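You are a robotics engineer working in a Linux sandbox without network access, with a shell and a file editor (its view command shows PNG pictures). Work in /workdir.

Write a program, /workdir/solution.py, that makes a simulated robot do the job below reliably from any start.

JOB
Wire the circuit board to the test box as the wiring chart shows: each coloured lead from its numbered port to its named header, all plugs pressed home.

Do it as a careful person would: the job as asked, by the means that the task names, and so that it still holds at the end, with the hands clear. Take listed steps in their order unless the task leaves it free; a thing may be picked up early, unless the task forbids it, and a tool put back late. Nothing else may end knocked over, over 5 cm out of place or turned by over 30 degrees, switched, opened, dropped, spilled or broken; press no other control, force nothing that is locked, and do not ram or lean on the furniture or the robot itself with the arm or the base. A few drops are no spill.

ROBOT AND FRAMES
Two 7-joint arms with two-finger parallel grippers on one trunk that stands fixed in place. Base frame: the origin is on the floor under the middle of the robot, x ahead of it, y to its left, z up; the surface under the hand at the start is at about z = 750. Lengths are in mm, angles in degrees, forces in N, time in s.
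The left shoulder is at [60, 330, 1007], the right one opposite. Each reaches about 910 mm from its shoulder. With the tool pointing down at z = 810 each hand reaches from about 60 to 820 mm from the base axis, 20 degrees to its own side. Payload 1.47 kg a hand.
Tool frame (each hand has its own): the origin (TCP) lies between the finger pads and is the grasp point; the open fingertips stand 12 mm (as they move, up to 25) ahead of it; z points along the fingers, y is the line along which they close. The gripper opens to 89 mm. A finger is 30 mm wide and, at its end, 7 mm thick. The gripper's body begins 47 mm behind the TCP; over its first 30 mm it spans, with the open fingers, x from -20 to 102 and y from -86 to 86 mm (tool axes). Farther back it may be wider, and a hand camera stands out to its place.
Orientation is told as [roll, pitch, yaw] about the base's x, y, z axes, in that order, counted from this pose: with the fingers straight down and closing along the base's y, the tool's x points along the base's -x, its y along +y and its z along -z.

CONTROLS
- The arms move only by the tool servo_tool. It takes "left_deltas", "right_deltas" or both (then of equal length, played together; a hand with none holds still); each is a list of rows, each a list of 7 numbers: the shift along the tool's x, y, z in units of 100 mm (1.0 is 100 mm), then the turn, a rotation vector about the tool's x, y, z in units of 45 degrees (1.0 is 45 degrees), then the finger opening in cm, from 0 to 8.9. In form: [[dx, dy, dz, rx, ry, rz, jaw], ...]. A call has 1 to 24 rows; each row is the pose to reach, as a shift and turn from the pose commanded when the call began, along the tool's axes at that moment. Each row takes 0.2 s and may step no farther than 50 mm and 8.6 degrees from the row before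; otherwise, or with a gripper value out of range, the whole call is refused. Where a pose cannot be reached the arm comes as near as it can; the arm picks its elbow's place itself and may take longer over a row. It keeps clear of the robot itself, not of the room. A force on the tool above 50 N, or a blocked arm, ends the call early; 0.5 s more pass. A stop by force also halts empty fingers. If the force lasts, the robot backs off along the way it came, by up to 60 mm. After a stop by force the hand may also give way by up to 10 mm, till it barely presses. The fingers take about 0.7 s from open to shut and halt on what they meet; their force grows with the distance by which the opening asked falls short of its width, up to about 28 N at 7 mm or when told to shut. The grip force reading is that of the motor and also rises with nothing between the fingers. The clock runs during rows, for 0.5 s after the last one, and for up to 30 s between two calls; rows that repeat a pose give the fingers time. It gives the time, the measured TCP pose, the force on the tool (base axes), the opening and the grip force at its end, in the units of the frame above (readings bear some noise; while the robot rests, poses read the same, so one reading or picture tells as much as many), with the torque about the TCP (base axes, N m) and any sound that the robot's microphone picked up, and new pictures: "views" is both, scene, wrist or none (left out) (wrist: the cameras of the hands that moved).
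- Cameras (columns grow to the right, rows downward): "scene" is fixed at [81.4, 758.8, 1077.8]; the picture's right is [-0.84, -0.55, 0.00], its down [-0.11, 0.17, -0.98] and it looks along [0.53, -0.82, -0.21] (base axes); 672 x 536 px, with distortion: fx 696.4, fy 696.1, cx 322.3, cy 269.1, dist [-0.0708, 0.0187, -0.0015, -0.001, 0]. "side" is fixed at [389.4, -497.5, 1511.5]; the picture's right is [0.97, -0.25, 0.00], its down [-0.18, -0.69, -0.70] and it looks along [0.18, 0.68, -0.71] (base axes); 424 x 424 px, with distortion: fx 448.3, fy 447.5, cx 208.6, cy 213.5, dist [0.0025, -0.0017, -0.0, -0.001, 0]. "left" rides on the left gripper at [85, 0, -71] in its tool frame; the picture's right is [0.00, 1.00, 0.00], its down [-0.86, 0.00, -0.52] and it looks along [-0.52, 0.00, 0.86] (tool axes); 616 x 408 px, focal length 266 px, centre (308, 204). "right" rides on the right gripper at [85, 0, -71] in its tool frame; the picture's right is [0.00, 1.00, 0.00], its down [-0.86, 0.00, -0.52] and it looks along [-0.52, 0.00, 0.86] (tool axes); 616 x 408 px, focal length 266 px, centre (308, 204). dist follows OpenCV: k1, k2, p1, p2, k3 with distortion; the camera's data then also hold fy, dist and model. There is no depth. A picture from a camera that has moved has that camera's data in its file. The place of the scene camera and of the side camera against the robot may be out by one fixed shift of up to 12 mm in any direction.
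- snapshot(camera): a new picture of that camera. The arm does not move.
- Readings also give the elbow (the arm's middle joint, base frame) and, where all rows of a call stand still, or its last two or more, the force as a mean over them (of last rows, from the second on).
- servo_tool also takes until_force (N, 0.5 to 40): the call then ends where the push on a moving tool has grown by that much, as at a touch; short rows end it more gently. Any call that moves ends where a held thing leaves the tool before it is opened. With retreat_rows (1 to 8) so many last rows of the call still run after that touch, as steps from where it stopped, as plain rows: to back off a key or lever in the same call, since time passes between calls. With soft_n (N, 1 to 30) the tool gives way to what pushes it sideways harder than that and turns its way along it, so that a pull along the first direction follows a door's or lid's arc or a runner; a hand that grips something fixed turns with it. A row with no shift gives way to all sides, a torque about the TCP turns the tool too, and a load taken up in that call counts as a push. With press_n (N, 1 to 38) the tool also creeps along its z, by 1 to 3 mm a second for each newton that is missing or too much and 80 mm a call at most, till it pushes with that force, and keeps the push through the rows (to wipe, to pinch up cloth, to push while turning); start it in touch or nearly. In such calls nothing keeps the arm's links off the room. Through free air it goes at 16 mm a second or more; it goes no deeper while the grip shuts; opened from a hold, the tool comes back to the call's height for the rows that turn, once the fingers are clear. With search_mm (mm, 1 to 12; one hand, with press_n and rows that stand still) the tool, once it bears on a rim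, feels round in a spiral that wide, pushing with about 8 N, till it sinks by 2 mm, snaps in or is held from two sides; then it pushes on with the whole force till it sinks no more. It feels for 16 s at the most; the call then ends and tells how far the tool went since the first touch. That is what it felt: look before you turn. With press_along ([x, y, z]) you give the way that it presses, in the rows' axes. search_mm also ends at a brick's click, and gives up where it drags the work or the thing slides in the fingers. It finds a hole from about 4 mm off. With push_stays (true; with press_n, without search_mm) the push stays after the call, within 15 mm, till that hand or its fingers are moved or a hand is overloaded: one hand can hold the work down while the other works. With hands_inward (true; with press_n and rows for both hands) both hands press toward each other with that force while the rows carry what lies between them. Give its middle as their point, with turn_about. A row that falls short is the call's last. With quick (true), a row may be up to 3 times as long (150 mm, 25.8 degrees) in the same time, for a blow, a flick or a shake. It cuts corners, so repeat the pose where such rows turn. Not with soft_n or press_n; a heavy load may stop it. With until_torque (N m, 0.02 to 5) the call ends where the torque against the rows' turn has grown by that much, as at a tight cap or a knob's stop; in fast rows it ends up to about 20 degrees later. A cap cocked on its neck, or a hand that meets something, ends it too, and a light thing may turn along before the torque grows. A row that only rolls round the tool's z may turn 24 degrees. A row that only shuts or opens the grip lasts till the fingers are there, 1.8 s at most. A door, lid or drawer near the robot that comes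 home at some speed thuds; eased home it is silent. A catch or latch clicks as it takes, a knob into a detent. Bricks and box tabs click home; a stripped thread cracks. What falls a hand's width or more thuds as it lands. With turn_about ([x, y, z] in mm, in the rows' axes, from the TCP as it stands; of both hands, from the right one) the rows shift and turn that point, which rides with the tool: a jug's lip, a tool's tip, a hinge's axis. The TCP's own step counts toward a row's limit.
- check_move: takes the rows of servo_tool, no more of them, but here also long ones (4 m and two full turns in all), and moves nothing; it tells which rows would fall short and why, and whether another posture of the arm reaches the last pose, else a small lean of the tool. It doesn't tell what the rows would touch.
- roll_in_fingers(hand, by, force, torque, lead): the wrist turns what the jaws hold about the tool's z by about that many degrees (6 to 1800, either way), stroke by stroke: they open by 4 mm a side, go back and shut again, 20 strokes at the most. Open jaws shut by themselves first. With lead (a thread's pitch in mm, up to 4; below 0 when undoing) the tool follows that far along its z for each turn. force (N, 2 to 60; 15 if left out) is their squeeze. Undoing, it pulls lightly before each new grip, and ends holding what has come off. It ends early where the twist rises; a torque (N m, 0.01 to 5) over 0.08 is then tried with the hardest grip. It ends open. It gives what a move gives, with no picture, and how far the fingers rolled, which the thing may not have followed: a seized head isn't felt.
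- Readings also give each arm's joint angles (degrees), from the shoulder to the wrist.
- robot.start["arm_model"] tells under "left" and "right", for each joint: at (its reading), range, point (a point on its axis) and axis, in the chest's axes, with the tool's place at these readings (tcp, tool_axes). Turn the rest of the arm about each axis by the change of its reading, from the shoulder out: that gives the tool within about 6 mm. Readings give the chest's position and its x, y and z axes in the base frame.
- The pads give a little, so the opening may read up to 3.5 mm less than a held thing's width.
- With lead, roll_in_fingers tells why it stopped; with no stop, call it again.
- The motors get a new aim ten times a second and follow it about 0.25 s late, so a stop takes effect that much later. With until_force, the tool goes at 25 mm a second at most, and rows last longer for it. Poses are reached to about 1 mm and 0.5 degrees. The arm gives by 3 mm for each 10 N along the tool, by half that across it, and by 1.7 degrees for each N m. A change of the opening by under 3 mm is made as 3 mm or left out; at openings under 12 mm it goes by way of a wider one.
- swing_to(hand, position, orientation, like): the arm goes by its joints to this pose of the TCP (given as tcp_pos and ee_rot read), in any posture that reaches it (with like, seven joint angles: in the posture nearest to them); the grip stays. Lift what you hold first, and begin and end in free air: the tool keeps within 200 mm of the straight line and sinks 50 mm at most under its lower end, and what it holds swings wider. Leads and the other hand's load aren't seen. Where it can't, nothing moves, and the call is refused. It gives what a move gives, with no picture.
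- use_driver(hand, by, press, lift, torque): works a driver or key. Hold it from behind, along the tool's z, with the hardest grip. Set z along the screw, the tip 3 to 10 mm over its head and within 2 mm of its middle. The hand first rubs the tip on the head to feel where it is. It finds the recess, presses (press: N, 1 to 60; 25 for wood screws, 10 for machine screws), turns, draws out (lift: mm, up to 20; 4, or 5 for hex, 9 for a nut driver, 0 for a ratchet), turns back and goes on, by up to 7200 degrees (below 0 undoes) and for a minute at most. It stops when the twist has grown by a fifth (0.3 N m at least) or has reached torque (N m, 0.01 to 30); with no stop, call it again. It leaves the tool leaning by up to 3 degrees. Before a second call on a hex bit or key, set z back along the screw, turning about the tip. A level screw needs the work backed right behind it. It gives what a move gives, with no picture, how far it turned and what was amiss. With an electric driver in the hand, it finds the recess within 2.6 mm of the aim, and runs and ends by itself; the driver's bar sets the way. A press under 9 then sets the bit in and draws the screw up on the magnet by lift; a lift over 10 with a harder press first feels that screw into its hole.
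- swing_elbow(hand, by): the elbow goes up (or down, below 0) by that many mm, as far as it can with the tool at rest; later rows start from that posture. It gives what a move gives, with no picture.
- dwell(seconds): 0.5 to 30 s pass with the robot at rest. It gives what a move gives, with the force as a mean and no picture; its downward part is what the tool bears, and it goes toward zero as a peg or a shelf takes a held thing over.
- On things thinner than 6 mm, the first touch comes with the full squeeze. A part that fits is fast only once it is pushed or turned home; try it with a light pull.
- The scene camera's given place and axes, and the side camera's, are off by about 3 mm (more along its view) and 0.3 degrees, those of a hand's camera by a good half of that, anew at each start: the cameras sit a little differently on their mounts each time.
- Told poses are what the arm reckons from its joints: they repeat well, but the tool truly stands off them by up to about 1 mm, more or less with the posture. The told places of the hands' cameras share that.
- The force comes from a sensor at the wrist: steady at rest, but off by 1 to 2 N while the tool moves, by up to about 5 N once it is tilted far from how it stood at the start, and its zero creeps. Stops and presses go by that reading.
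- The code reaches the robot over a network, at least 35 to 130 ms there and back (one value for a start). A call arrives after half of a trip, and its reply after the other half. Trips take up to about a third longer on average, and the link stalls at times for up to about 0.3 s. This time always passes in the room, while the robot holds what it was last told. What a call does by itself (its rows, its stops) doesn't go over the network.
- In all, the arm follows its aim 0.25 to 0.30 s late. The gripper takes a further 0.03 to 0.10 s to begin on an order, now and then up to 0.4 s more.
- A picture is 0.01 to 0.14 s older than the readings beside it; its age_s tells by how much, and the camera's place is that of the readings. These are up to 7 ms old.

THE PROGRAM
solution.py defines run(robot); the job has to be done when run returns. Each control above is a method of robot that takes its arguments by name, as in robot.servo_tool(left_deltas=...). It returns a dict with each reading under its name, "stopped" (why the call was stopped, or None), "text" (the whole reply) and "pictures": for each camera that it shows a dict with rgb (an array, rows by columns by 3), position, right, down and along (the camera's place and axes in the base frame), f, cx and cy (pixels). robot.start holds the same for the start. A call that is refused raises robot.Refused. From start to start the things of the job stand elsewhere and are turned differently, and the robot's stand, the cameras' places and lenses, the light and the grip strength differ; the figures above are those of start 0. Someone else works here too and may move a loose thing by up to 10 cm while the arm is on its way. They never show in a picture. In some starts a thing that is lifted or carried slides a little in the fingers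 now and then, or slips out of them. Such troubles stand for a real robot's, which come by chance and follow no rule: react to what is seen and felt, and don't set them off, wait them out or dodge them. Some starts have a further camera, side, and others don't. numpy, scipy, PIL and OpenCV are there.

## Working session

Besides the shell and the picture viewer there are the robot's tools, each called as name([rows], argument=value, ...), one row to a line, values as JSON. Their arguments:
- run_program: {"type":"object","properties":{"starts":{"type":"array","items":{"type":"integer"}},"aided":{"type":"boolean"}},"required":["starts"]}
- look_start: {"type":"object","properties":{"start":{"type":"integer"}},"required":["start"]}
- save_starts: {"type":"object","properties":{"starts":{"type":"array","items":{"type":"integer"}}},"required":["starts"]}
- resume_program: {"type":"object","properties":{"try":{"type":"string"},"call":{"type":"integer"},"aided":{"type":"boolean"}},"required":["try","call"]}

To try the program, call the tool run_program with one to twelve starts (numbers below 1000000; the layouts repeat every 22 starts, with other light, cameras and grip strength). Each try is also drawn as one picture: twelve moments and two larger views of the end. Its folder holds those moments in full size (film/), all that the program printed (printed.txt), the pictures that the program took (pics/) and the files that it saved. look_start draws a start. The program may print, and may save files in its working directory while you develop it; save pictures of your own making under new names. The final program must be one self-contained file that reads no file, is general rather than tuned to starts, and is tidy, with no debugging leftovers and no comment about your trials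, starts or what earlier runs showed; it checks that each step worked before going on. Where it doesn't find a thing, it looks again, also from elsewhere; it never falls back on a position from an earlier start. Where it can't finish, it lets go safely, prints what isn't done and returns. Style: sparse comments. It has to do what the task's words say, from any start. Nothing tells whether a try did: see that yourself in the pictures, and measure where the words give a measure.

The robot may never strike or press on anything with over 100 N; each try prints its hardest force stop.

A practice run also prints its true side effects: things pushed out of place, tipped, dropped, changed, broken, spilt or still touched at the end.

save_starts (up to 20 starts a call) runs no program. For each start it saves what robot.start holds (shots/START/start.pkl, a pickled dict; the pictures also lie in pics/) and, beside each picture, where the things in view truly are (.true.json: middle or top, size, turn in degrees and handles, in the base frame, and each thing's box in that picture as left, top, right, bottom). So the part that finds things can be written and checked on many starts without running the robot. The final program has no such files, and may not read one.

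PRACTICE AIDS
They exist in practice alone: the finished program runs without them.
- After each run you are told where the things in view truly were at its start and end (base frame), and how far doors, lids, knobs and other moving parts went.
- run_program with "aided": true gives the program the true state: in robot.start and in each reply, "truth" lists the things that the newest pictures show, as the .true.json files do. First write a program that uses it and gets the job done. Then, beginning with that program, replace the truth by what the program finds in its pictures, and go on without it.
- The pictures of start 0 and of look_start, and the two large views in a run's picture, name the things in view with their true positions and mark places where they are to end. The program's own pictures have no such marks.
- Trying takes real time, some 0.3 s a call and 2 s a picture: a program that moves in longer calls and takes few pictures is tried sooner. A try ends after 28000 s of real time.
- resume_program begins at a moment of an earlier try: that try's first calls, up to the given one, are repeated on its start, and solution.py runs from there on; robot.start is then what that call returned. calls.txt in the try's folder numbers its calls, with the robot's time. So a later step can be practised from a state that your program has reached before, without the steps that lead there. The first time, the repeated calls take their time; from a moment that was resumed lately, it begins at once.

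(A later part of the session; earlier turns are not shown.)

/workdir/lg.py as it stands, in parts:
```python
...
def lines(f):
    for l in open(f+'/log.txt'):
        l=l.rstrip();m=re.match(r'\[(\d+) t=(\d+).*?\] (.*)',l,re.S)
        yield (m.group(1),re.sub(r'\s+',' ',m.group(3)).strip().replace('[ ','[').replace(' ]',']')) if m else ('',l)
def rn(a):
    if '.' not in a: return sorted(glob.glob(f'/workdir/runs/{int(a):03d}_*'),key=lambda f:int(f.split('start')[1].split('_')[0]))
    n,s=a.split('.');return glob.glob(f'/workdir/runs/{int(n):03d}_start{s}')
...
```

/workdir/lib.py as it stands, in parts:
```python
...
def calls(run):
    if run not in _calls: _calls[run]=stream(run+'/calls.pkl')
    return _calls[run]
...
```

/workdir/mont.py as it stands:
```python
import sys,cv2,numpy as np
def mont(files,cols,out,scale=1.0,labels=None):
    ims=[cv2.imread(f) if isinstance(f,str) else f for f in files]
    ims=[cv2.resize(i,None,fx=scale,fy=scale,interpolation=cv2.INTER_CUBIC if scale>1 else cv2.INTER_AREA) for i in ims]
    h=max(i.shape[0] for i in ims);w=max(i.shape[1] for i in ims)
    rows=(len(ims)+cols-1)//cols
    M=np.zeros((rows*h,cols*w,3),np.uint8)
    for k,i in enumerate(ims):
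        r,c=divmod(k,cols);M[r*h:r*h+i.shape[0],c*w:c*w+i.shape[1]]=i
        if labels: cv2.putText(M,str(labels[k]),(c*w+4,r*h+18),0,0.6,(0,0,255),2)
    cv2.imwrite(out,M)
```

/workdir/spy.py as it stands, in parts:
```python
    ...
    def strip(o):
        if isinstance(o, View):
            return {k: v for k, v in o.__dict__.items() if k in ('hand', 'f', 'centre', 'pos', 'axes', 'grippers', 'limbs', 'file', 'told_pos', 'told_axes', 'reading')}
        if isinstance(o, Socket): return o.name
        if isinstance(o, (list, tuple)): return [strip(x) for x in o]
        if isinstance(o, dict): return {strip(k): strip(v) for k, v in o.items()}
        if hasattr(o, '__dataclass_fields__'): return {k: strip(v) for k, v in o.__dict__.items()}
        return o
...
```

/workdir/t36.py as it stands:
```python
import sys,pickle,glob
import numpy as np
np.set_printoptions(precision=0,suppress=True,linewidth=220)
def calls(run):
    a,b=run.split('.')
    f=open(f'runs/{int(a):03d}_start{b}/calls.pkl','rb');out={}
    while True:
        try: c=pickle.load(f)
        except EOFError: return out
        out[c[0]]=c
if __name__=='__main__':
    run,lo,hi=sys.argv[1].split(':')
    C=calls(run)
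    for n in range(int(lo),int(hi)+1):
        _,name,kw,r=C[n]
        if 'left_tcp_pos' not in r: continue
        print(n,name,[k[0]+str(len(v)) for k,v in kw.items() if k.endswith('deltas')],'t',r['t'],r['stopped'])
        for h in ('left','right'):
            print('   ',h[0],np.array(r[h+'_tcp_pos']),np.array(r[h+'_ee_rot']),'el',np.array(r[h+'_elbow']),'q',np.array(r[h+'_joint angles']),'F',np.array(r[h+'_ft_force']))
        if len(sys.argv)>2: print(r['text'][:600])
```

```bash
cd /workdir && export OMP_NUM_THREADS=1 OPENBLAS_NUM_THREADS=1; cp -r src src_ctx10; python lg.py 21.89 -r14:40 -a -w230; echo; python t36.py 21.89:22:30; echo; python lg.py 21.89 -r705:740 -a -w230; echo; python t36.py 21.89:718:728
```

```text
== 021_start89
14 carry None [-0.3 0.5 -0.2] [-0.1 -0.3 -0.1] 11.5 [42. 23. -24. 68. 22. 70. -32.]
15 carry STOP the held thing left the tool; th [63.7 -123.7 0.9] [-0.4 -0.2 0.3] 11.5 [42. 16. -25. 77. 20. 67. -34.]
16 carry STOP the held thing left the tool; th [74.3 -143.8 24.] [-0.3 -0.7 -0.6] 11.5 [40. 22. -23. 66. 22. 73. -32.]
16 way direct {'direct': 1.0, 'pass': inf, 'pass twice': inf, 'shift': 9.5}
16 seat left SERIAL tool [[0.0, 1.0, 0.0], [0.0, 0.0, -1.0]]
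17 carry None [-0.4 0. -0.1] [-0.7 -0.6 0.1] 12.4 [68. 31. -36. 104. 22. 52. 113.]
18 go None r [-0.7 0.6 -0.8] [24. 39. -34. 97. 68. 99. -53.] l [-0. -0.2 0.3] [68. 31. -36. 104. 22. 52. 113.]
18 held [0.4 0.7] 0.4 fit 0.42 136.05 [-2.9 -1. 6.2] [0.4 8.1 -0.3]
18 area [44.5] angle [8.1] cost inf
19 go None r [0.7 -0.4 1.7] [20. 28. -62. 78. 24. 88. -40.]
19 way pass twice {'direct': inf, 'pass': inf, 'pass twice': 5.5, 'shift': 9.5}
19 handover 2.1 [0. 50. 150.] [-0. -0.7 -0.8] entry [30. 0. -3.] area [128.] [90.] [12.]
20 carry None [0.1 -0.6 0.] [-0.6 -0.5 -0.1] 12.4 [42. 24. -25. 109. 74. 58. 62.]
21 go None r [-0.7 1.1 1.7] [42. 18. -33. 112. 68. 65. -117.] l [0.7 1. 0.] [42. 24. -25. 109. 74. 58. 62.]
21 held [0.7 0.8] 0.4 fit 0.09 76.2 [0.5 -0.1 1.4] [-0.9 -1.7 0.3]
23 in None [0.4 0.1 0.4] [128.]
25 stage 2.3 1.2 [-2.5 -0.9 -0.6]
26 took 22.0 [12.] [-0.2 -0.2 0.5] STOP the force on the tool passed its
28 let go None [0.3 -0.2 -0.1] [0.4 -54.4 258.4] [-0.9 -0.5 -0.4]
29 go None r [-1.4 0.2 -1.] [19. 27. -61. 79. 24. 88. -39.]
29 way pass twice {'direct': inf, 'pass': inf, 'pass twice': 5.5, 'shift': 9.5}
29 handover 1.57 [0. 50. 150.] [0. -0.7 -0.7] entry [30. 0. -3.] area [128.] [90.] [12.]
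30 carry None [0.3 -0.2 0.4] [-0.7 -0.2 -0.1] 12.1 [43. 23. -25. 109. 72. 58. 63.]
31 go None r [-0.1 0.2 -2.2] [42. 17. -32. 112. 67. 64. -117.] l [-0.3 0.1 -0.3] [42. 23. -25. 109. 72. 58. 63.]
31 held [0.7 0.9] 0.1 fit 0.07 81.73 [0.3 -0.4 1.1] [0.8 -4.1 0.1]
33 in None [-0.8 0.4 -0.4] [128.]
36 stage 2.3 1.7 [-2.8 -0.7 -0.4]
37 took 12.1 [12.] [-2.5 -1.4 0.1] None
39 let go None [0.2 -0.3 -0.1] [0.6 164.2 268.4] [0.7 0.8 0.1]
40 go None l [-0.1 -0.5 -1.3] [19. 20. -38. 79. 12. 85. -18.]
40 way pass {'direct': inf, 'pass': 4.7, 'pass twice': inf, 'shift': 9.5}
40 handover 2.62 [0. 50. 150.] [-0. -0.6 -0.8] entry [30. 0. -3.] area [151.7] [10.] [12.]

22 servo_tool ['r1'] t 98.2 None
    l [564.   3. 905.] [  0. -49. -90.] el [ 194.  239. 1257.] q [ 42.  24. -25. 109.  74.  58.  62.] F [-1.  0. -0.]
    r [566. -36. 922.] [  1.  47. -89.] el [ 182. -248. 1266.] q [  44.   20.  -31.  111.   70.   60. -117.] F [0. 0. 0.]
23 servo_tool ['r2'] t 100.2 None
    l [564.   2. 905.] [  0. -49. -90.] el [ 194.  239. 1256.] q [ 42.  24. -25. 109.  74.  58.  62.] F [-1. -0. -0.]
    r [565. -55. 897.] [  1.  47. -89.] el [ 192. -247. 1261.] q [  42.   22.  -31.  112.   71.   61. -121.] F [0. 0. 0.]
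24 servo_tool ['r2'] t 101.6 None
    l [564.   3. 906.] [  0. -49. -90.] el [ 194.  239. 1257.] q [ 42.  24. -25. 109.  74.  58.  62.] F [1. 0. 0.]
    r [565. -55. 897.] [  1.  47. -89.] el [ 192. -247. 1261.] q [  42.   22.  -31.  112.   71.   61. -121.] F [-2. -0. -1.]
25 servo_tool ['r2'] t 102.6 None
    l [564.   3. 906.] [  0. -49. -90.] el [ 194.  239. 1257.] q [ 42.  24. -25. 109.  74.  58.  62.] F [2. 1. 0.]
    r [564. -55. 897.] [  1.  47. -89.] el [ 192. -247. 1261.] q [  42.   22.  -31.  112.   71.   61. -121.] F [-2. -1. -1.]
26 servo_tool ['r4'] t 103.7 stopped in row 1 (right hand): the force on the tool passed its limit at 50 N (the readings are from after the stop); the commanded pose is now the measured one
    l [563.   3. 904.] [  0. -49. -90.] el [ 195.  239. 1256.] q [ 42.  24. -25. 109.  74.  58.  62.] F [-0. -0. -0.]
    r [564. -55. 897.] [  0.  46. -89.] el [ 192. -247. 1261.] q [  42.   22.  -31.  112.   70.   61. -121.] F [-0. -0.  0.]
27 servo_tool ['r3'] t 105.3 None
    l [564.   3. 905.] [  0. -49. -90.] el [ 194.  240. 1257.] q [ 42.  23. -25. 110.  74.  58.  62.] F [-0. -0. -0.]
    r [564. -56. 896.] [  0.  46. -89.] el [ 192. -247. 1260.] q [  42.   22.  -31.  112.   70.   61. -121.] F [-0. -0.  0.]
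28 servo_tool ['r4'] t 111.6 None
    l [564.   3. 905.] [  0. -49. -90.] el [ 194.  240. 1257.] q [ 42.  23. -25. 110.  74.  58.  62.] F [-1. -0. -0.]
    r [ 563. -134. 1008.] [  0.  46. -89.] el [ 154. -297. 1288.] q [  37.   10.  -35.  109.   56.   72. -112.] F [ 0. -0.  0.]
29 servo_tool ['r13'] t 114.8 None
    l [564.   3. 905.] [  0. -49. -90.] el [ 194.  239. 1257.] q [ 42.  24. -25. 109.  74.  58.  62.] F [-1. -0.  0.]
    r [ 566. -566. 1066.] [ -0.   0. 180.] el [ 222. -322. 1257.] q [ 19.  27. -61.  79.  24.  88. -39.] F [ 0.  1. -0.]
30 servo_tool ['l1'] t 117.2 None
    l [563.   3. 907.] [  0. -48. -90.] el [ 192.  239. 1258.] q [ 43.  23. -25. 109.  72.  58.  63.] F [-1. -0. -0.]
    r [ 566. -567. 1066.] [ -0.   0. 180.] el [ 221. -322. 1257.] q [ 19.  27. -61.  79.  23.  87. -40.] F [-0.  0.  0.]

== 021_start89
705 took 16.4 [16.] [-1.4 -0.5 0.3] STOP the held thing left the tool; th
707 let go STOP the force on the tool changed by [-0.3 -0.4 -0.6] [102.5 -15.9 152.] [0.3 -82.7 -98.6]
709 let go STOP the force on the tool changed by [-1. -0.4 0.4] [101.1 -11.5 148.6] [4. -90.6 -84.5]
711 let go STOP the force on the tool changed by [-1. 0.3 -1.2] [94.8 -12.8 153.7] [9.6 -81.2 -94.5]
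713 let go STOP the force on the tool changed by [-0.6 -0.8 1.] [92.6 -6.1 147.4] [7.5 -87.1 -82.8]
715 let go STOP the force on the tool changed by [2.1 1. 0.2] [86.3 -9.9 149.6] [18.4 -83.1 -91.7]
717 let go STOP the force on the tool changed by [-0.6 -0.6 1.4] [88.9 -2.7 147.7] [2.7 -83. -83.7]
719 go None l [4.2 -1.9 -0.7] [-6. 18. -5. 78. 2. 84. -11.]
719 way direct {'direct': 4.5, 'pass': inf, 'pass twice': 5.2, 'shift': 12.7}
719 seat right port 6 tool [[1.0, 0.0, 0.0], [0.0, 0.0, -1.0]]
720 carry None [0.2 -0. 0.3] [-0.4 -0.3 0.4] 16.1 [17. 50. -8. 60. 6. 71. 10.]
721 go None l [0.1 -0.2 0.2] [5. 38. 26. 93. 76. 28. -24.] r [0. 0.1 -0.3] [17. 50. -8. 60. 6. 71. 10.]
721 held [0.7 0.3] 0.1 fit 0.84 355.96 [1.8 0.1 -0.6] [-0.2 -3.4 0.1]
721 area [103.5] angle [3.4] cost 2.15
724 probe (0, 0) [0.8 1.] 10.8 17.1@11/2 17.1 [-0.4 -0.6 0.2] 6.5
728 carry None [-0.3 0.1 1.1] [-0.8 -0.2 0.] 6.5 [18. 45. -8. 69. 6. 64. 10.]
729 go None l [0.8 0. 0.3] [5. 38. 26. 93. 76. 28. -24.] r [0.1 -0. 0.2] [18. 45. -8. 69. 6. 64. 10.]
730 go None l [-0.9 0.8 0.5] [84. 47. -29. 81. 122. -34. -166.] r [-0. -0.1 0.] [18. 45. -8. 69. 6. 64. 10.]
730 SETBACK the plug has slipped out
732 let go None [0.3 0.1 0.] [-98.4 -58.5 235.7] [28.5 -6. -51.6]
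733 go fell short l [-137. -528.6 -75.5] [62. 26. 8. 100. 102. -49. -176.]
733 untwist left [61.9 26.4 7.7 99.9 102.5 -49.3 -175.9]
734 lay down [50.7 -268.6 40.8]
735 carry STOP the force on the tool changed by [27.7 65.6 96.2] [-0.4 0.9 -0.8] 6.5 [39. 21. -30. 108. -22. 45. 67.]
738 let go None [0.2 -0.2 -0.5] [51.1 -161.9 209.5] [0.1 0.1 0.1]
739 go None l [0.2 0.9 0.4] [14. 5. 19. 125. -22. 28. 52.] r [0.7 -0.3 0.5] [44. -8. -28. 140. -13. 22. 26.]
740 go None l [-0.1 -2.3 0.2] [15. -25. 21. 164. -22. 1. 65.] r [-0.5 0.7 0.1] [34. -42. -31. 169. -20. 18. 26.]

718 servo_tool ['l2'] t 2116.4 stopped in row 2 (left hand): the force on the tool changed by as much as was asked (hand on the other arm); the commanded pose now lies on the row's line, as far along as the tool got
    l [650. -94. 897.] [  0. -55. -90.] el [ 286.  250. 1183.] q [17. 44. 11. 81. 61. 48. 74.] F [1. 0. 1.]
    r [ 654. -138.  919.] [ -2.  51. -89.] el [ 268. -373. 1215.] q [ -18.   36.   27.   90.   41.   63. -110.] F [-2. -1.  0.]
719 servo_tool ['l15'] t 2120.9 None
    l [ 616.  425. 1066.] [ -0.   0. 180.] el [ 198.  348. 1270.] q [ -6.  18.  -5.  78.   2.  84. -11.] F [-0. -1.  0.]
    r [ 654. -138.  919.] [ -2.  51. -89.] el [ 268. -373. 1215.] q [ -18.   36.   27.   90.   41.   63. -110.] F [-1. -0.  0.]
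720 servo_tool ['r15'] t 2126.7 None
    l [ 616.  425. 1066.] [ -0.   0. 180.] el [ 198.  348. 1270.] q [ -6.  18.  -5.  78.   2.  84. -11.] F [-1. -1.  0.]
    r [ 727. -185.  873.] [  0.   0. 180.] el [ 308. -263. 1157.] q [17. 50. -8. 60.  6. 71. 10.] F [-0. -0.  0.]
721 servo_tool ['l13', 'r13'] t 2130.1 None
    l [677. -47. 911.] [  60.    0. -160.] el [ 276.  290. 1208.] q [  5.  38.  26.  93.  76.  28. -24.] F [-1. -1.  0.]
    r [ 727. -185.  872.] [  0.   0. 180.] el [ 308. -263. 1157.] q [17. 50. -8. 60.  6. 71. 10.] F [-0. -1.  0.]
722 servo_tool ['r4'] t 2132.4 None
    l [677. -47. 911.] [  60.    0. -160.] el [ 276.  290. 1208.] q [  5.  38.  26.  93.  76.  28. -24.] F [-1. -1.  0.]
    r [ 724. -185.  855.] [  -0.    3. -180.] el [ 299. -263. 1171.] q [17. 46. -8. 69.  6. 62.  9.] F [-0. -1.  0.]
723 servo_tool ['r6'] t 2133.9 stopped in row 4 (right hand): the force on the tool changed by as much as was asked; the commanded pose now lies on the row's line, as far along as the tool got
    l [677. -46. 911.] [  60.    0. -160.] el [ 276.  290. 1208.] q [  5.  38.  26.  93.  76.  28. -24.] F [-1. -1.  0.]
    r [ 724. -182.  855.] [  -0.    3. -180.] el [ 299. -262. 1171.] q [17. 46. -8. 69.  6. 62.  9.] F [-1.  9. 10.]
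724 servo_tool ['r3'] t 2134.7 stopped in row 1 (right hand): the force on the tool passed its limit at 89 N (the readings are from after the stop); the commanded pose is now the measured one
    l [676. -48. 913.] [  60.    0. -160.] el [ 275.  289. 1209.] q [  5.  38.  26.  93.  75.  27. -23.] F [-0. -1.  0.]
    r [ 723. -186.  861.] [  -1.    2. -179.] el [ 299. -264. 1172.] q [17. 46. -8. 68.  6. 64.  8.] F [-2.  0. 11.]
725 servo_tool ['r3'] t 2135.8 None
    l [676. -48. 914.] [  60.    0. -160.] el [ 275.  289. 1209.] q [  5.  38.  26.  93.  76.  28. -23.] F [-0. -1.  0.]
    r [ 722. -186.  861.] [ -0.   3. 180.] el [ 296. -263. 1175.] q [18. 46. -8. 69.  6. 63. 10.] F [-1.  0.  4.]
726 servo_tool ['r2'] t 2136.8 None
    l [676. -48. 914.] [  60.    0. -160.] el [ 275.  289. 1209.] q [  5.  38.  26.  93.  76.  28. -23.] F [-1. -1.  0.]
    r [ 722. -186.  861.] [ -0.   3. 180.] el [ 296. -263. 1175.] q [18. 46. -8. 69.  6. 63. 10.] F [-1. -0.  3.]
727 servo_tool ['r1'] t 2137.7 None
    l [676. -48. 913.] [  60.    0. -160.] el [ 275.  289. 1209.] q [  5.  38.  26.  93.  76.  28. -23.] F [-0. -1.  0.]
    r [ 722. -186.  862.] [  -0.    3. -180.] el [ 295. -264. 1178.] q [18. 45. -8. 70.  6. 62.  9.] F [-1. -1.  0.]
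728 servo_tool ['r1'] t 2138.6 None
    l [676. -48. 913.] [  60.    0. -160.] el [ 275.  289. 1209.] q [  5.  38.  26.  93.  76.  28. -23.] F [-0. -1.  0.]
    r [ 723. -185.  873.] [ -0.   3. 180.] el [ 295. -264. 1178.] q [18. 45. -8. 69.  6. 64. 10.] F [-1. -0.  0.]
```

```bash
cd /workdir && export OMP_NUM_THREADS=1 OPENBLAS_NUM_THREADS=1; python lg.py 21.85 -r125:155 -a -w230; echo; python t36.py 21.85:140:148; echo; python lg.py 21.84 -r585:615 -a -w230; echo; python t36.py 21.84:594:606
```

```text
== 021_start85
125 probe (0, 0) [-2.2 1.9] 2.9 -1.6@0/0 -8.2@0/0 -8.2 [-0.1 0.3 0.] 16.1
127 go None r [0.7 -0.9 -0.7] [10. 20. -32. 78. 10. 85. -21.]
127 way pass twice {'direct': inf, 'pass': inf, 'pass twice': 5.6, 'shift': 9.4}
127 handover 3.77 [0. 150. 150.] [0. -0.4 -0.9] entry [30. 0. -3.] area [96.] [90.] [16.]
128 carry None [-0.2 -0.4 0.4] [-0. 0.1 0.] 16.1 [-43. 72. 66. 74. -171. -62. -98.]
129 go None r [0.5 -0.6 1.6] [26. 30. 3. 101. 90. 53. -127.] l [-0.2 -0. 0.3] [-43. 72. 66. 74. -171. -62. -98.]
129 held [0.5 0.9] 0.1 fit 0.34 14.64 [3.2 -1. -1.1] [0.7 3.2 -0.9]
131 in None [0.2 0. 0.1] [96.]
133 stage 2.0 0.1 [0.9 -0.6 0.3]
134 took 2.4 [16.] [3.6 -0.3 0.4] None
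136 let go None [0. 0. -0.3] [-3.6 20.6 214.5] [0.1 0.3 0.1]
137 go None r [1.9 -0.3 1.3] [9. 19. -31. 78. 10. 85. -21.]
137 way pass twice {'direct': inf, 'pass': inf, 'pass twice': 5.6, 'shift': 9.4}
137 handover 2.97 [50. 150. 150.] [1. -0.2 0.1] entry [30. 0. -3.] area [128.] [90.] [12.]
139 carry None [-0.7 0.6 -0.1] [-0.1 0.2 0.2] 16.1 [-47. 44. 39. 129. -78. -42. 69.]
140 go None r [-0.4 0.2 -1.7] [39. 39. -7. 76. 36. 40. 21.] l [0.5 -0.3 -0.1] [-46. 44. 39. 129. -78. -42. 69.]
140 held [0.5 0.7] 0.1 fit 0.55 107.32 [-11.6 -0.2 1.7] [0.5 -23.4 -0.8]
142 in None [0.6 0.2 -0.1] [128.]
144 stage 2.1 3.1 [5.4 1.1 3.9]
145 took 2.9 [12.] [3.6 -0.8 2.] STOP the force on the tool passed its
147 let go None [0.2 0.4 -0.1] [32.9 70.7 284.1] [-0.4 0.3 0.5]
148 go None r [-2.2 -0.1 1.4] [11. 19. -33. 79. 10. 85. -21.]
148 way direct {'direct': 1.8, 'pass': inf, 'pass twice': 6.4, 'shift': 9.4}
148 seat left SERIAL tool [[0.9, -0.01, -0.44], [-0.44, -0.01, -0.9]]
150 carry None [15. 16.2 44.] [0. -0.3 -0.2] 16.1 [20. 69. -2. 27. -161. -96. -103.]
152 carry None [12.8 15.6 41.4] [0.2 -0.2 0.1] 16.1 [20. 69. -2. 28. -162. -96. -106.]
154 carry None [9.8 14.8 38.1] [0.2 -0.4 0.] 16.1 [21. 69. -2. 28. -162. -96. -110.]
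154 SETBACK the lead could not be carried
154 lay down [105.8 272.4 39.5]
155 carry None [1.4 -0.6 -0.7] [-0.1 -0.1 -0.1] 16.1 [25. 64. -42. 52. -154. -58. -143.]

140 servo_tool ['r16', 'l16'] t 452.9 None
    l [582. 180. 898.] [  68.   27. -154.] el [ 244.  476. 1190.] q [-46.  44.  39. 129. -78. -42.  69.] F [ 0.  0. -0.]
    r [649. 134. 946.] [-34.   7. 169.] el [ 238. -192. 1202.] q [39. 39. -7. 76. 36. 40. 21.] F [ 0. -0. -0.]
141 servo_tool ['r3'] t 455.8 None
    l [582. 180. 898.] [  68.   27. -154.] el [ 244.  476. 1190.] q [-46.  44.  39. 129. -78. -42.  69.] F [ 0.  0. -0.]
    r [642. 130. 904.] [-34.  -6. 150.] el [ 239. -185. 1196.] q [41. 40. -8. 81. 42. 36. 39.] F [ 0. -0.  0.]
142 servo_tool ['r2'] t 457.8 None
    l [582. 180. 898.] [  68.   27. -154.] el [ 244.  476. 1190.] q [-46.  44.  39. 129. -78. -42.  69.] F [-1.  0. -1.]
    r [616. 148. 905.] [-34.  -6. 150.] el [ 225. -182. 1205.] q [44. 38. -8. 85. 42. 34. 40.] F [1. 0. 1.]
143 servo_tool ['r2'] t 459.4 None
    l [579. 178. 896.] [  68.   27. -154.] el [ 244.  476. 1190.] q [-46.  44.  39. 129. -78. -42.  69.] F [-5. -1. -4.]
    r [619. 146. 909.] [-34.  -6. 150.] el [ 225. -182. 1206.] q [44. 38. -8. 84. 41. 33. 40.] F [5. 1. 4.]
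144 servo_tool ['r2'] t 460.7 None
    l [579. 178. 896.] [  68.   27. -154.] el [ 244.  476. 1190.] q [-46.  44.  39. 129. -78. -42.  70.] F [-5. -1. -4.]
    r [619. 147. 909.] [-34.  -6. 150.] el [ 226. -182. 1205.] q [44. 38. -8. 84. 41. 34. 40.] F [5. 1. 4.]
145 servo_tool ['r4'] t 462.8 stopped in row 4 (right hand): the force on the tool passed its limit at 50 N (the readings are from after the stop); the commanded pose is now the measured one
    l [576. 176. 893.] [  67.   26. -155.] el [ 243.  476. 1191.] q [-46.  44.  38. 129. -79. -42.  70.] F [-3.  1. -2.]
    r [620. 147. 912.] [-35.  -6. 150.] el [ 226. -183. 1206.] q [44. 38. -8. 84. 42. 33. 40.] F [ 4. -1.  2.]
146 servo_tool ['r3'] t 464.4 None
    l [578. 177. 895.] [  67.   27. -155.] el [ 243.  475. 1191.] q [-46.  44.  39. 129. -79. -42.  70.] F [ 0.  0. -0.]
    r [618. 148. 910.] [-35.  -6. 150.] el [ 226. -183. 1206.] q [43. 38. -8. 84. 42. 33. 40.] F [ 0. -0.  0.]
147 servo_tool ['r4'] t 470.6 None
    l [578. 177. 895.] [  67.   27. -155.] el [ 243.  475. 1191.] q [-46.  44.  39. 129. -79. -42.  70.] F [ 0.  0. -0.]
    r [ 596.   91. 1034.] [-35.  -6. 150.] el [ 178. -234. 1263.] q [ 43.  21. -11.  91.  35.  44.  45.] F [ 1.  0. -0.]
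148 servo_tool ['r13'] t 474.6 None
    l [578. 177. 895.] [  67.   27. -155.] el [ 243.  475. 1191.] q [-46.  44.  39. 129. -79. -42.  70.] F [ 0.  0. -0.]
    r [ 599. -475. 1068.] [  0.   0. 180.] el [ 199. -332. 1270.] q [ 11.  19. -33.  79.  10.  85. -21.] F [-0.  0. -0.]

== 021_start84
585 go None l [-0. 0.1 -0.5] [23. -7. -6. 140. -6. 22. 23.] r [0.3 -0.1 -0.1] [57. 4. -25. 126. -15. 27. 45.]
586 go None l [0. -0.2 0.6] [25. -38. -14. 169. 4. 16. 13.] r [-0.7 -0.6 -0.5] [41. -24. -14. 161. -68. 9. 97.]
587 go None l [-0.1 -0.6 0.4] [38. 21. -47. 103. 47. 61. -26.] r [0.4 -1. 0.] [139. -32. -116. 104. -13. 43. 25.]
588 go None l [0.7 0.4 -0.4] [39. 46. -46. 64. 33. 78. -1.] r [-0.4 0.7 -0.1] [175. -51. -122. 58. -38. 89. 42.]
588 shares [0.8 0.8 0.9 0.9 0.7 0.7 0.8 0.7]
589 go None r [0.3 0.2 1.4] [122. -33. -110. 77. -30. 91. 8.]
589 untwist right [121.8 -32.6 -109.5 77.2 -30.5 90.7 8.3]
590 seated? FAN [0.2 -0. 1.7] 5.67 0.81
590 seated? port 1 [0.1 -0.1 -0.3] 1.82 0.68
590 seated? POWER [-0.5 -0.3 -0.2] 1.56 0.86
590 seated? port 2 [0. -0.2 1.2] 3.08 0.83
590 seated? USB [-0.5 0.2 0.1] 0.98 0.8
590 seated? port 3 [0.3 0.5 -0.6] 1.13 0.8
590 seated? SERIAL [-0.4 -0.2 -0.3] 1.4 0.66
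590 seated? port 4 [0.2 -0.3 -0.1] 0.21 0.6
590 seated? CPU [-0.4 0.5 -0.3] 1.35 0.74
590 seated? port 5 [-1.2 0.1 0.7] 5.71 0.89
590 seated? PANEL [0.3 0. 0.2] 1.27 0.9
590 seated? port 6 [0.1 -0.1 -0.3] 0.63 0.87
590 survey [2, 2, 2, 2, 2, 2] 12 []
590 proud {'FAN': [2.2, 2.6], 'port 2': [1.1, 1.7], 'port 5': [3.2, 2.7], 'PANEL': [1.0, 0.7]}
590 STEP 15 4.1 l FIRM FAN tilt18 []
591 go None l [-0.5 0.3 -0.1] [74. 54. -72. 87. 34. 81. 106.] r [-0.1 0.1 0.1] [-10. 17. -0. 79. 0. 84. -10.]
593 down None [-0.2 1. -0.1] [-0.4 0.6 1.2]
595 firm [0.4 -0.1 6.7] [-0.3 -0.5 1.] 6.4 False
596 firm [0.9 0. 5.] [-0.2 -0.8 4.8] 6.0 False
597 firm [0.5 0.5 0.1] [1. 0.1 5.3] 6.4 False
598 firm [1. -0.4 -0.4] [-1.6 -1.9 20.2] 6.4 False
601 HEARD: POP
603 let go None [0.1 0.1 -0.3] [20.1 50.7 214.1] [0.3 0.7 0.1]
604 go None l [-0.6 -0.7 0.2] [86. 3. -71. 124. 12. 36. 8.] r [-0.1 0.1 0.] [15. 11. 15. 113. -6. 36. 35.]
605 go None l [0.2 0.3 -0.9] [42. -26. -23. 161. -66. 13. 82.] r [0.3 -0.6 0.5] [9. -21. 35. 155. -64. 12. 110.]
606 go None l [0.5 -0.7 0.] [65. -44. -66. 148. -37. 30. 31.] r [-0.2 0.4 0.3] [61. -19. -40. 147. -5. 16. 28.]
607 go None l [0. 1.4 0.4] [153. -46. -120. 72. -33. 77. 28.] r [-0.4 0.3 0.2] [47. 44. -42. 67. 36. 68. 6.]
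607 shares [0.8 0.8 0.9 0.9 0.8 0.8 0.7 0.7]
608 go None l [0.1 -0.7 0.6] [107. -31. -112. 78. -29. 90. -7.]
608 untwist left [107.3 -31. -111.6 77.9 -28.6 89.5 -7.4]
609 seated? FAN [0.6 0.4 -0.2] 1.83 -0.9
609 seated? port 1 [0.2 0.1 -0.4] 2.22 0.75
609 seated? POWER [-0. 0. -0.] 1.83 0.78
609 seated? port 2 [0.1 0.5 0.4] 2.5 0.81
609 seated? USB [-0. 0.4 0.2] 1.93 0.82
609 seated? port 3 [-0. 0.4 -0.6] 2.45 0.78
609 seated? SERIAL [-0.2 0. -0.3] 2.17 0.79
609 seated? port 4 [-0.7 -0.1 0.2] 2.83 0.75
609 seated? CPU [-0.2 0.7 -0.1] 3.12 0.73
609 seated? port 5 [-1.1 0.3 0.4] 4.8 0.91
609 seated? PANEL [0.2 -0.4 0.3] 1.26 0.91
609 seated? port 6 [0.3 -0.3 -0.9] 1.86 0.86
609 survey [2, 2, 2, 2, 2, 2] 11 ['FAN']
609 STEP 16 12.9 l TUG blue [27.5 30.5 30.2] fit0.6 at [17.8 10. 50.9] tilt25 [12.9 13.1 18.7 20.1 20.5 22.9 23. 23.9]
610 go None l [-1.2 -0.3 1.] [21. 29. 22. 95. -38. 68. 43.] r [-1.3 0.1 0.7] [31. 25. -56. 79. 20. 87. -22.]
612 down None [0.2 0.6 -1.6] [-0.2 0.3 1.7]
613 cord 0.0 [-0.1 0.5 1.3]
613 SETBACK the fingers missed the cord
615 let go None [0.3 -0. -0.1] [-9.9 -36.5 202.4] [-1.1 0. -0.5]

594 servo_tool ['l4'] t 1800.2 None
    l [574. 152. 834.] [ -0.  18. -75.] el [ 178.   99. 1153.] q [ 74.  56. -68.  94.  37.  73. 104.] F [-1.  0.  4.]
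    r [ 612. -427. 1067.] [ -0.   0. 180.] el [ 194. -353. 1272.] q [-10.  17.  -0.  79.   0.  84. -10.] F [ 0. -0. -1.]
595 servo_tool ['l6'] t 1801.6 stopped in row 4 (left hand): the force on the tool changed by as much as was asked; the commanded pose now lies on the row's line, as far along as the tool got
    l [574. 152. 834.] [ -0.  18. -75.] el [ 177.   99. 1154.] q [ 74.  56. -68.  94.  37.  73. 104.] F [-1.  0.  2.]
    r [ 612. -427. 1067.] [ -0.   0. 180.] el [ 194. -353. 1272.] q [-10.  17.  -0.  79.   0.  84. -10.] F [ 0. -0. -1.]
596 servo_tool ['l2'] t 1802.7 None
    l [574. 153. 832.] [  0.  18. -75.] el [ 176.   98. 1153.] q [ 74.  56. -68.  95.  37.  72. 104.] F [-1. -0.  6.]
    r [ 612. -427. 1067.] [ -0.   0. 180.] el [ 194. -353. 1272.] q [-10.  17.  -0.  79.   0.  84. -10.] F [ 0. -0. -1.]
597 servo_tool ['l3'] t 1803.9 None
    l [574. 153. 827.] [  0.  18. -75.] el [ 176.   97. 1151.] q [ 74.  57. -68.  95.  38.  72. 104.] F [1. 1. 6.]
    r [ 612. -427. 1067.] [ -0.   0. 180.] el [ 194. -353. 1272.] q [-10.  17.  -0.  79.   0.  84. -10.] F [ 0. -0. -1.]
598 servo_tool ['l3'] t 1805.2 None
    l [574. 152. 827.] [  0.  18. -75.] el [ 176.   97. 1151.] q [ 74.  57. -68.  95.  38.  71. 104.] F [-2. -1. 21.]
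    r [ 611. -427. 1067.] [ -0.   0. 180.] el [ 194. -353. 1272.] q [-10.  17.  -0.  79.   0.  84. -10.] F [ 0. -0. -1.]
599 servo_tool ['l3'] t 1806.4 None
    l [574. 152. 827.] [ -0.  18. -75.] el [ 178.   97. 1149.] q [ 74.  57. -68.  94.  37.  73. 104.] F [2. 1. 6.]
    r [ 612. -427. 1067.] [ -0.   0. 180.] el [ 194. -353. 1272.] q [-10.  17.  -0.  79.   0.  84. -10.] F [ 0. -0. -1.]
600 servo_tool ['l2'] t 1807.4 None
    l [573. 152. 828.] [ -1.  18. -75.] el [ 180.   99. 1151.] q [ 73.  57. -67.  94.  37.  73. 104.] F [1. 1. 2.]
    r [ 612. -427. 1067.] [ -0.   0. 180.] el [ 194. -353. 1272.] q [-10.  17.  -0.  79.   0.  84. -10.] F [-0. -0. -1.]
601 servo_tool ['l1'] t 1808.4 stopped in row 1 (left hand): the force on the tool passed its limit at 50 N (the readings are from after the stop); the commanded pose is now the measured one
    l [573. 151. 829.] [ -0.  18. -76.] el [ 178.   98. 1151.] q [ 74.  57. -68.  94.  37.  73. 104.] F [-1.  1. -0.]
    r [ 612. -427. 1068.] [ -0.   0. 180.] el [ 194. -353. 1272.] q [-10.  17.  -0.  79.   0.  84. -10.] F [ 0.  0. -1.]
602 servo_tool ['l3'] t 1809.9 None
    l [574. 152. 828.] [ -0.  18. -75.] el [ 179.   98. 1151.] q [ 74.  57. -68.  94.  37.  73. 104.] F [-1.  1.  1.]
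    r [ 612. -427. 1067.] [ -0.   0. 180.] el [ 194. -353. 1272.] q [-10.  17.  -0.  79.   0.  84. -10.] F [ 0. -0. -1.]
603 servo_tool ['l4'] t 1816.1 None
    l [583. 121. 964.] [ -0.  18. -75.] el [ 187.  123. 1180.] q [ 70.  51. -72.  76.  30.  92. 108.] F [-1.  1.  0.]
    r [ 612. -427. 1067.] [ -0.   0. 180.] el [ 194. -353. 1272.] q [-10.  17.  -0.  79.   0.  84. -10.] F [ 0. -0. -1.]
604 servo_tool ['l15', 'r15'] t 1819.8 None
    l [574. 178. 958.] [  10.   17. -177.] el [ 112.  303. 1299.] q [ 86.   3. -71. 124.  12.  36.   8.] F [ 2. -0.  0.]
    r [574. -39. 958.] [-10.  18. 177.] el [ 157. -289. 1285.] q [ 15.  11.  15. 113.  -6.  36.  35.] F [ 0. -0. -1.]
605 servo_tool ['l6', 'r6'] t 1822.0 None
    l [420. 160. 914.] [  12.   34. -173.] el [  12.  400. 1292.] q [ 42. -26. -23. 161. -66.  13.  82.] F [ 2. -1.  1.]
    r [378. -42. 913.] [-13.  41. 171.] el [  -8. -310. 1296.] q [  9. -21.  35. 155. -64.  12. 110.] F [ 0. -1. -1.]
606 servo_tool ['l5', 'r5'] t 1823.8 None
    l [497. 282. 957.] [  24.   23. -170.] el [  25.  520. 1234.] q [ 65. -44. -66. 148. -37.  30.  31.] F [ 2. -1.  0.]
    r [ 496. -142.  957.] [-24.  23. 170.] el [  63. -395. 1297.] q [ 61. -19. -40. 147.  -5.  16.  28.] F [ 0. -0. -1.]
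```

```bash
cd /workdir && export OMP_NUM_THREADS=1 OPENBLAS_NUM_THREADS=1; cat pv.py; python pv.py 21.89:721l 21.89:721r 21.89:729l 21.89:730l; python lg.py 21.89 -r690:706 -a -w230
```

```text
from lib import *
def pic(run,n,h):
    r=[x for x in calls(run) if x[0]==n][0][3];p=r['pictures'][h]
    return cv2.imread(pic_file(run,p['file'],np.array(p['position'])))
if __name__=='__main__':
  out=[];lab=[];sc=1
  for a in sys.argv[1:]:
    if a[0]=='-': sc=float(a[1:]);continue
    r,ns=a.split(':');run=rn(r)
    for n in ns.split(','):
        hs=[h for h in HANDS if n[-1]==h[0]] or HANDS;n=int(n.rstrip('lr'))
        P=[x for x in calls(run) if x[0]==n][0][3]['pictures']
        for h in hs:
            if h in P: out.append(cv2.resize((255*(pic(run,n,h)/255)**.8).astype(np.uint8),None,fx=sc,fy=sc,interpolation=cv2.INTER_AREA));lab.append(f'{r} {n}{h[0]}')
  mont(out,2 if sc>.8 else 3,'v/a.png',labels=lab)
== 021_start89
690 go None l [-0.6 0. -0.1] [23. 48. 17. 75. 5. 28. -75.] r [0.4 -0.3 -0.3] [-24. 17. -1. 79. 0. 84. -25.]
690 near 0.77 fit 0.77 0.89 [0.1 -0.1 0.] [0.3 0.4 0.5]
692 down None [1. -0.6 -0.4] [-0.8 -1. 0.5]
694 stage 2.0 0.0 [-0.6 -1. 0.5]
695 shut 16.1 [16.] [106.1] [-0.6 -1.1 0.6] None
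696 carry None [-0.9 0.5 0.7] [-0.4 -1.3 0.3] 16.1 [27. 56. 15. 65. 3. 29. -72.]
696 way pass {'direct': inf, 'pass': 2.4, 'pass twice': inf, 'shift': 12.7}
696 handover 4.83 [100. -50. 150.] [0. 0.7 -0.7] entry [30. 0. -3.] area [95.5] [10.] [16.]
698 carry None [-0. 0.3 0.1] [-0.3 -1.1 0.7] 16.4 [18. 47. 10. 75. 60. 50. 76.]
699 go None r [-1.2 -1.1 -1.3] [-22. 34. 27. 89. 44. 67. -110.] l [0.2 -0. -0.2] [19. 48. 10. 75. 60. 50. 76.]
699 held [0.6 0.6] 0.4 fit 0.73 343.62 [0.1 0.2 -0.7] [0.1 5.1 0.1]
701 in None [-1.8 0.3 -1.8] [96.]
704 stage 3.2 4.1 [-3.7 -0.3 0.2]
705 took 16.4 [16.] [-1.4 -0.5 0.3] STOP the held thing left the tool; th
```

View /workdir/v/a.png

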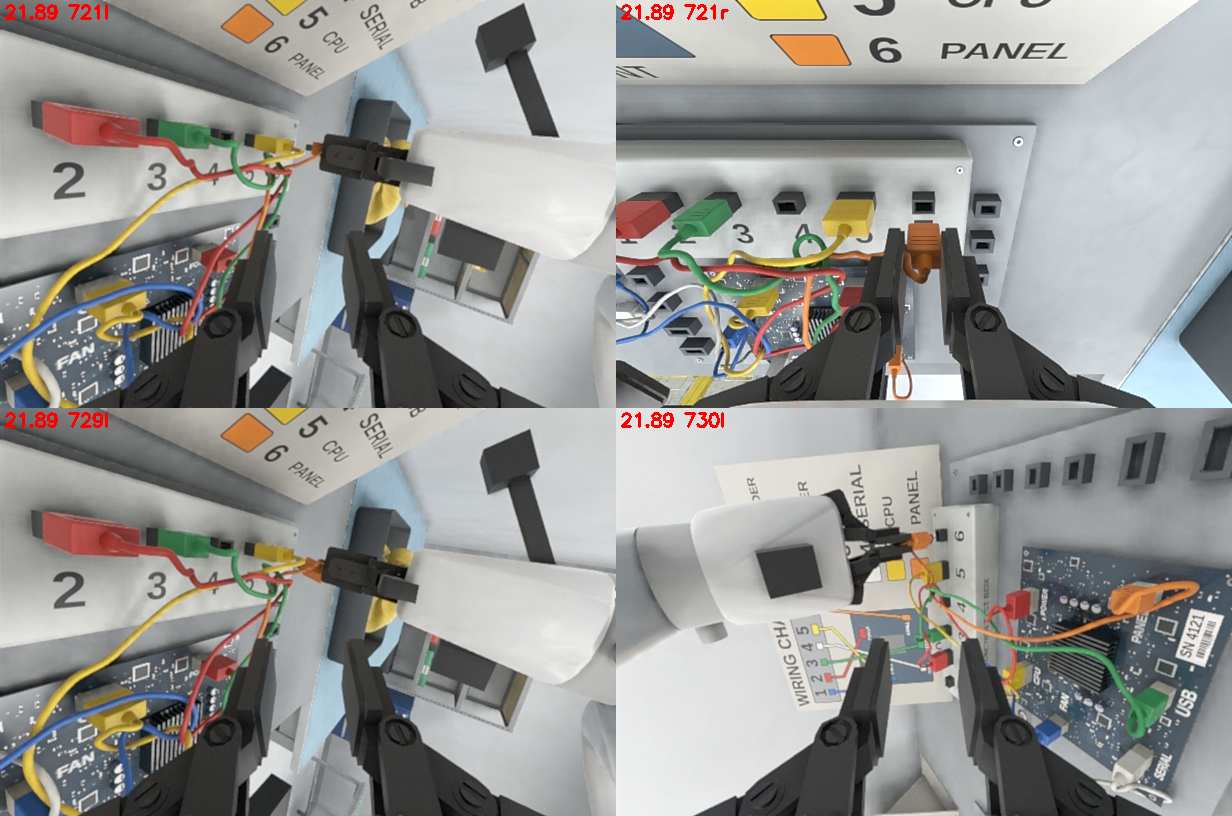

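```bash
cd /workdir && export OMP_NUM_THREADS=1 OPENBLAS_NUM_THREADS=1; cat lg.py | head -40; cat > t54.py <<'E'
from lib import *
import lg,re
rows=[];tk=[]
for b in sys.argv[1:]:
  for run in lg.rn(b):
    C={x[0]:x for x in calls(run)}
    L=[(int(n),l) for n,l in lg.lines(run) if n]
    for i,(n,l) in enumerate(L):
        if l.strip().startswith('took') and L[i-1][1].strip().startswith('stage'):
            nx=[m.strip() for _,m in L[i+1:i+8]]
            k=0
            while k<len(nx) and nx[k].startswith(('let go','HEARD')): k+=1
            tk.append((run[-2:],n,L[i-1][1].strip(),l.strip()[:75],k))
for t in sorted(tk,key=lambda t:-float(t[2].split()[2]))[:45]: print(*t)
print(len(tk))
E
python t54.py 21; sed -n 1,60p lib.py
```

```text
import sys,re,glob,os
def lines(f):
    for l in open(f+'/log.txt'):
        l=l.rstrip();m=re.match(r'\[(\d+) t=(\d+).*?\] (.*)',l,re.S)
        yield (m.group(1),re.sub(r'\s+',' ',m.group(3)).strip().replace('[ ','[').replace(' ]',']')) if m else ('',l)
def rn(a):
    if '.' not in a: return sorted(glob.glob(f'/workdir/runs/{int(a):03d}_*'),key=lambda f:int(f.split('start')[1].split('_')[0]))
    n,s=a.split('.');return glob.glob(f'/workdir/runs/{int(n):03d}_start{s}')
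QUIET=('go None','seated?','carry None','down None','let go None','shares','in None')
if __name__=='__main__':
  A=[a for a in sys.argv[1:] if a[0]!='-'];O=dict((a[1:2],a[2:]) for a in sys.argv[1:] if a[0]=='-')
  lo,hi=map(int,O['r'].split(':')) if 'r' in O else (0,1e9)
  for f in [f for a in A for f in rn(a)]:
    print('==',os.path.basename(f));np_=0
    for n,b in lines(f):
        if n and not lo<=int(n)<=hi: continue
        if 'g' in O:
            if re.search(O['g'],b): print(n,b[:int(O.get('w',150))])
            continue
        if b.startswith('probe'):
            np_+=1
            if np_>int(O.get('p',2)) and 'SNAP' not in b: continue
        else: np_=0
        if 'a' not in O and b.startswith(QUIET): continue
        print(n,b[:int(O.get('w',150))])
85 353 stage 3.6 27.3 [0.9 -0.8 -0.5] took 19.6 [16.] [1.4 -2.2 -0.4] None 1
85 1152 stage 3.6 26.3 [3. 0. 0.8] took 19.6 [16.] [3.4 -0.5 0.9] None 1
87 192 stage 4.0 17.0 [-0.3 -1.9 0.2] took 16.0 [12.] [-0.2 -0.6 0.1] None 1
85 922 stage 8.5 16.6 [0.8 0. 0.5] took 20.5 [12.] [0.9 0. 0.4] None 1
85 932 stage 7.6 16.5 [-1.7 0.6 0.6] took 19.1 [12.] [-1.7 0.2 0.9] None 1
85 900 stage 4.0 15.8 [1.4 -1.3 0.5] took 20.0 [16.] [1.4 -1.2 0.6] None 1
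85 911 stage 7.1 15.8 [1.5 0.5 0.4] took 18.7 [12.] [1.7 0.7 0.5] None 1
87 180 stage 6.2 15.2 [-4.4 -2.1 -0.1] took 17.9 [12.] [-4.1 -3.2 -0.1] None 1
85 384 stage 6.0 9.9 [3.1 0.2 -0.7] took 12.3 [12.] [1.9 -0.4 -0.1] None 1
86 612 stage 3.5 5.9 [-0.5 -1.3 -4.1] took 16.0 [16.] [-1.9 -1.8 -1.1] None 1
90 521 stage 3.7 4.9 [0.2 -1.5 -1.1] took 20.0 [16.] [-0.1 -1. -0.6] None 1
80 793 stage 3.2 4.1 [-1.3 -0.3 2.1] took 16.3 [16.] [-0.2 -0.9 2.] None 1
89 705 stage 3.2 4.1 [-3.7 -0.3 0.2] took 16.4 [16.] [-1.4 -0.5 0.3] STOP the held thing left the tool; th 6
85 145 stage 2.1 3.1 [5.4 1.1 3.9] took 2.9 [12.] [3.6 -0.8 2.] STOP the force on the tool passed its 1
85 996 stage 2.3 2.9 [1. -0.3 0.] took 12.3 [12.] [1.8 0.2 0.2] None 1
80 252 stage 1.9 2.6 [-1.1 1.7 -0.5] took 12.4 [12.] [-0.8 2.9 -0.6] None 1
81 802 stage 1.0 2.6 [-0.6 2.2 0.5] took 15.9 [16.] [-0.8 1.1 0.6] None 1
91 232 stage 2.9 2.4 [-2.9 0.4 -2.2] took 12.4 [12.] [-1. 0.1 -1.6] None 1
84 283 stage 2.9 2.2 [-0.5 -3.4 -2.5] took 18.9 [16.] [-1. -3.4 -2.6] None 1
85 662 stage 3.3 2.2 [0.4 0.2 2.] took 24.4 [24.] [0.8 1.3 0.9] STOP the held thing left the tool; th 1
80 689 stage 2.9 2.1 [-1.4 0.5 -0.5] took 13.3 [16.] [-2.7 1.4 -0.1] None 1
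89 48 stage 2.9 2.0 [-1.1 -0.6 0.4] took 12.4 [12.] [1.5 -0.4 -0.2] None 1
83 1095 stage 2.5 1.9 [-0.4 0.1 -1.] took 12.0 [12.] [-0.5 0.6 -1.2] None 1
84 109 stage 2.9 1.8 [0.7 0.2 0.3] took 16.0 [16.] [-2.5 0. 0.4] None 1
89 37 stage 2.3 1.7 [-2.8 -0.7 -0.4] took 12.1 [12.] [-2.5 -1.4 0.1] None 1
87 585 stage 1.9 1.5 [1.2 0. -1.4] took 16.3 [16.] [-0.3 -0.1 -1.4] None 1
83 402 stage 2.8 1.4 [1.4 -0.4 0.5] took 24.5 [24.] [-0.6 -0.4 1.2] STOP the held thing left the tool; th 1
83 943 stage 0.5 1.4 [0.7 -0.8 1.9] took 16.0 [16.] [-0.4 -0.2 2.7] None 1
85 1162 stage 2.7 1.4 [1.9 -0.1 -0.2] took 13.2 [12.] [-0.4 -1.4 0.3] None 1
89 479 stage 1.1 1.4 [-1.8 -1.2 0.4] took 16.1 [16.] [-2.6 -1.3 0.7] None 1
86 474 stage 0.0 1.3 [-0.4 -0.9 -1.1] took 16.0 [16.] [-0.6 -1.1 -1.] None 1
83 345 stage 1.5 1.2 [-0.8 0.1 0.5] took 16.0 [16.] [-2.2 0. 0.6] None 1
87 125 stage 1.9 1.2 [0.7 -0.6 -0.6] took 16.3 [16.] [-0.5 -0.4 0.] None 1
89 26 stage 2.3 1.2 [-2.5 -0.9 -0.6] took 22.0 [12.] [-0.2 -0.2 0.5] STOP the force on the tool passed its 1
89 610 stage 2.7 1.2 [0.5 -2.1 2.2] took 23.9 [24.] [0.7 -1.3 3.6] None 1
90 362 stage 2.5 1.2 [1.4 -0.8 -0.5] took 12.5 [12.] [2. -1.6 0.] None 1
82 588 stage 2.3 1.1 [-1. -0.7 -1.1] took 15.9 [16.] [-2.5 -0.9 -0.4] None 1
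83 580 stage 2.8 1.1 [-0.7 1.5 -0.4] took 14.0 [12.] [-0.6 1.2 0.] None 1
91 529 stage 1.7 1.1 [0.1 0.5 -0.1] took 16.1 [16.] [-0.8 0.7 0.] None 1
91 748 stage 2.3 1.1 [-0.9 1.3 0.4] took 15.5 [16.] [-1.6 0.6 1.] None 1
85 824 stage 2.3 1.0 [0.2 1.2 0.1] took 11.7 [12.] [2.1 1.8 0.1] None 1
83 429 stage 2.0 0.9 [1.3 0.1 0.8] took 25.5 [24.] [1.6 0.1 0.8] None 1
90 137 stage 0.5 0.9 [0.8 0.1 -0.4] took 11.9 [12.] [1. 0.1 -0.3] None 1
80 639 stage 2.0 0.8 [-0.4 -0.4 1.4] took 24.0 [24.] [-2.2 -0.6 1.5] None 1
81 397 stage 2.1 0.8 [-2.4 0.6 1.6] took 11.8 [12.] [-1.9 0.5 2.4] None 1
197
import glob,pickle,json,os,sys,time
for _f in sorted(glob.glob('/workdir/src/*.py')): exec(compile(open(_f).read(),_f,'exec'))
from mont import mont
np.set_printoptions(precision=2,suppress=True,linewidth=200)
_idx={}
def pic_index(run):
    if run not in _idx:
        L=[]
        for f in glob.glob(f'{run}/pics/*_left.json')+glob.glob(f'{run}/pics/*_right.json'):
            L.append((int(os.path.basename(f).split('_')[0]),np.array(json.load(open(f))['position'],float),f[:-5]+'.png'))
        _idx[run]=sorted(L,key=lambda x:x[0])
    return _idx[run]
def pic_file(run,tag,pos):
    n=int(tag.split('_')[0]);c=[x for x in pic_index(run) if norm(x[1]-pos)<0.051]
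    if len(c)>1:
        same=[k for k,_,_,r in calls(run) for p in r['pictures'].values() if norm(np.array(p['position'])-pos)<0.051]
        if n in same and len(same)==len(c): return c[same.index(n)][2]
    return c[-1][2]
def stream(f):
    out=[]
    with open(f,'rb') as o:
        while True:
            try: out.append(pickle.load(o))
            except EOFError: return out
_calls={}
def calls(run):
    if run not in _calls: _calls[run]=stream(run+'/calls.pkl')
    return _calls[run]
def mkview(run,d):
    v=View.__new__(View);v.__dict__.update(d);v.labels=None;v.evidence={};v.path=pic_file(run,d['file'],d['told_pos']);v.rgb=cv2.imread(v.path)[:,:,::-1].copy();return v
def kept(run,tag=None): return [k for k in stream(run+'/keep.pkl') if tag is None or k[0]==tag]
def survey_run(i): return sorted(glob.glob(f'/workdir/runs/00[789]_start{i}'))[0]
def first_survey(i):
    run=survey_run(i);d=kept(run,'survey')[0][2];c=Calibration();c.state=d['state']
    return [mkview(run,v) for v in d['views']],c
def truth(i,c):
    T={}
    for s in (i,i+22):
      for f in glob.glob(f'/workdir/shots/{s}/pics/*.true.json'):
        j=json.load(open(f)); j=j if isinstance(j,list) else j.get('things',j)
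        for t in j:
            if 'plug' in t['name']: T[t['name'],tuple(t['centre'])]=t
    return [(COLOURS.index(t['name'].split()[0]),c.to_fixture(np.array(t['centre'],float))[0],t) for t in T.values()]
def crop(v,p,half=32,s=4,gamma=1.0):
    u=v.project(np.array(p,float));k=s*v.depth_of(np.array(p,float))/v.f;n=int(2*half*s)
    M=np.array([[k,0,n/2-k*u[0]],[0,k,n/2-k*u[1]]])
    im=cv2.warpAffine(v.rgb[...,::-1].copy(),M,(n,n),flags=cv2.INTER_CUBIC)
    if gamma!=1: im=(255*(im/255)**gamma).astype(np.uint8)
    return im,lambda X:(v.project(X)*k+M[:,2])
def draw_plug(im,f,P,col=(255,0,255),eye=None):
    for b in plug_boxes(P.colour):
        C=corners(b)@P.axes.T+P.pos;u=(f(C)*4).round().astype(int)
        for i in range(8):
            for k in(1,2,4):
                if i&k: continue
                if eye is not None:
                    e=(eye-P.pos)@P.axes;vis=[(e[a]>b[1,a]) if CORNERS[i][a] else (e[a]<b[0,a]) for a in range(3) if 4>>a!=k]
                    if not any(vis): continue
                cv2.line(im,tuple(u[i]),tuple(u[i|k]),col,1,cv2.LINE_AA,2)
    return im
```

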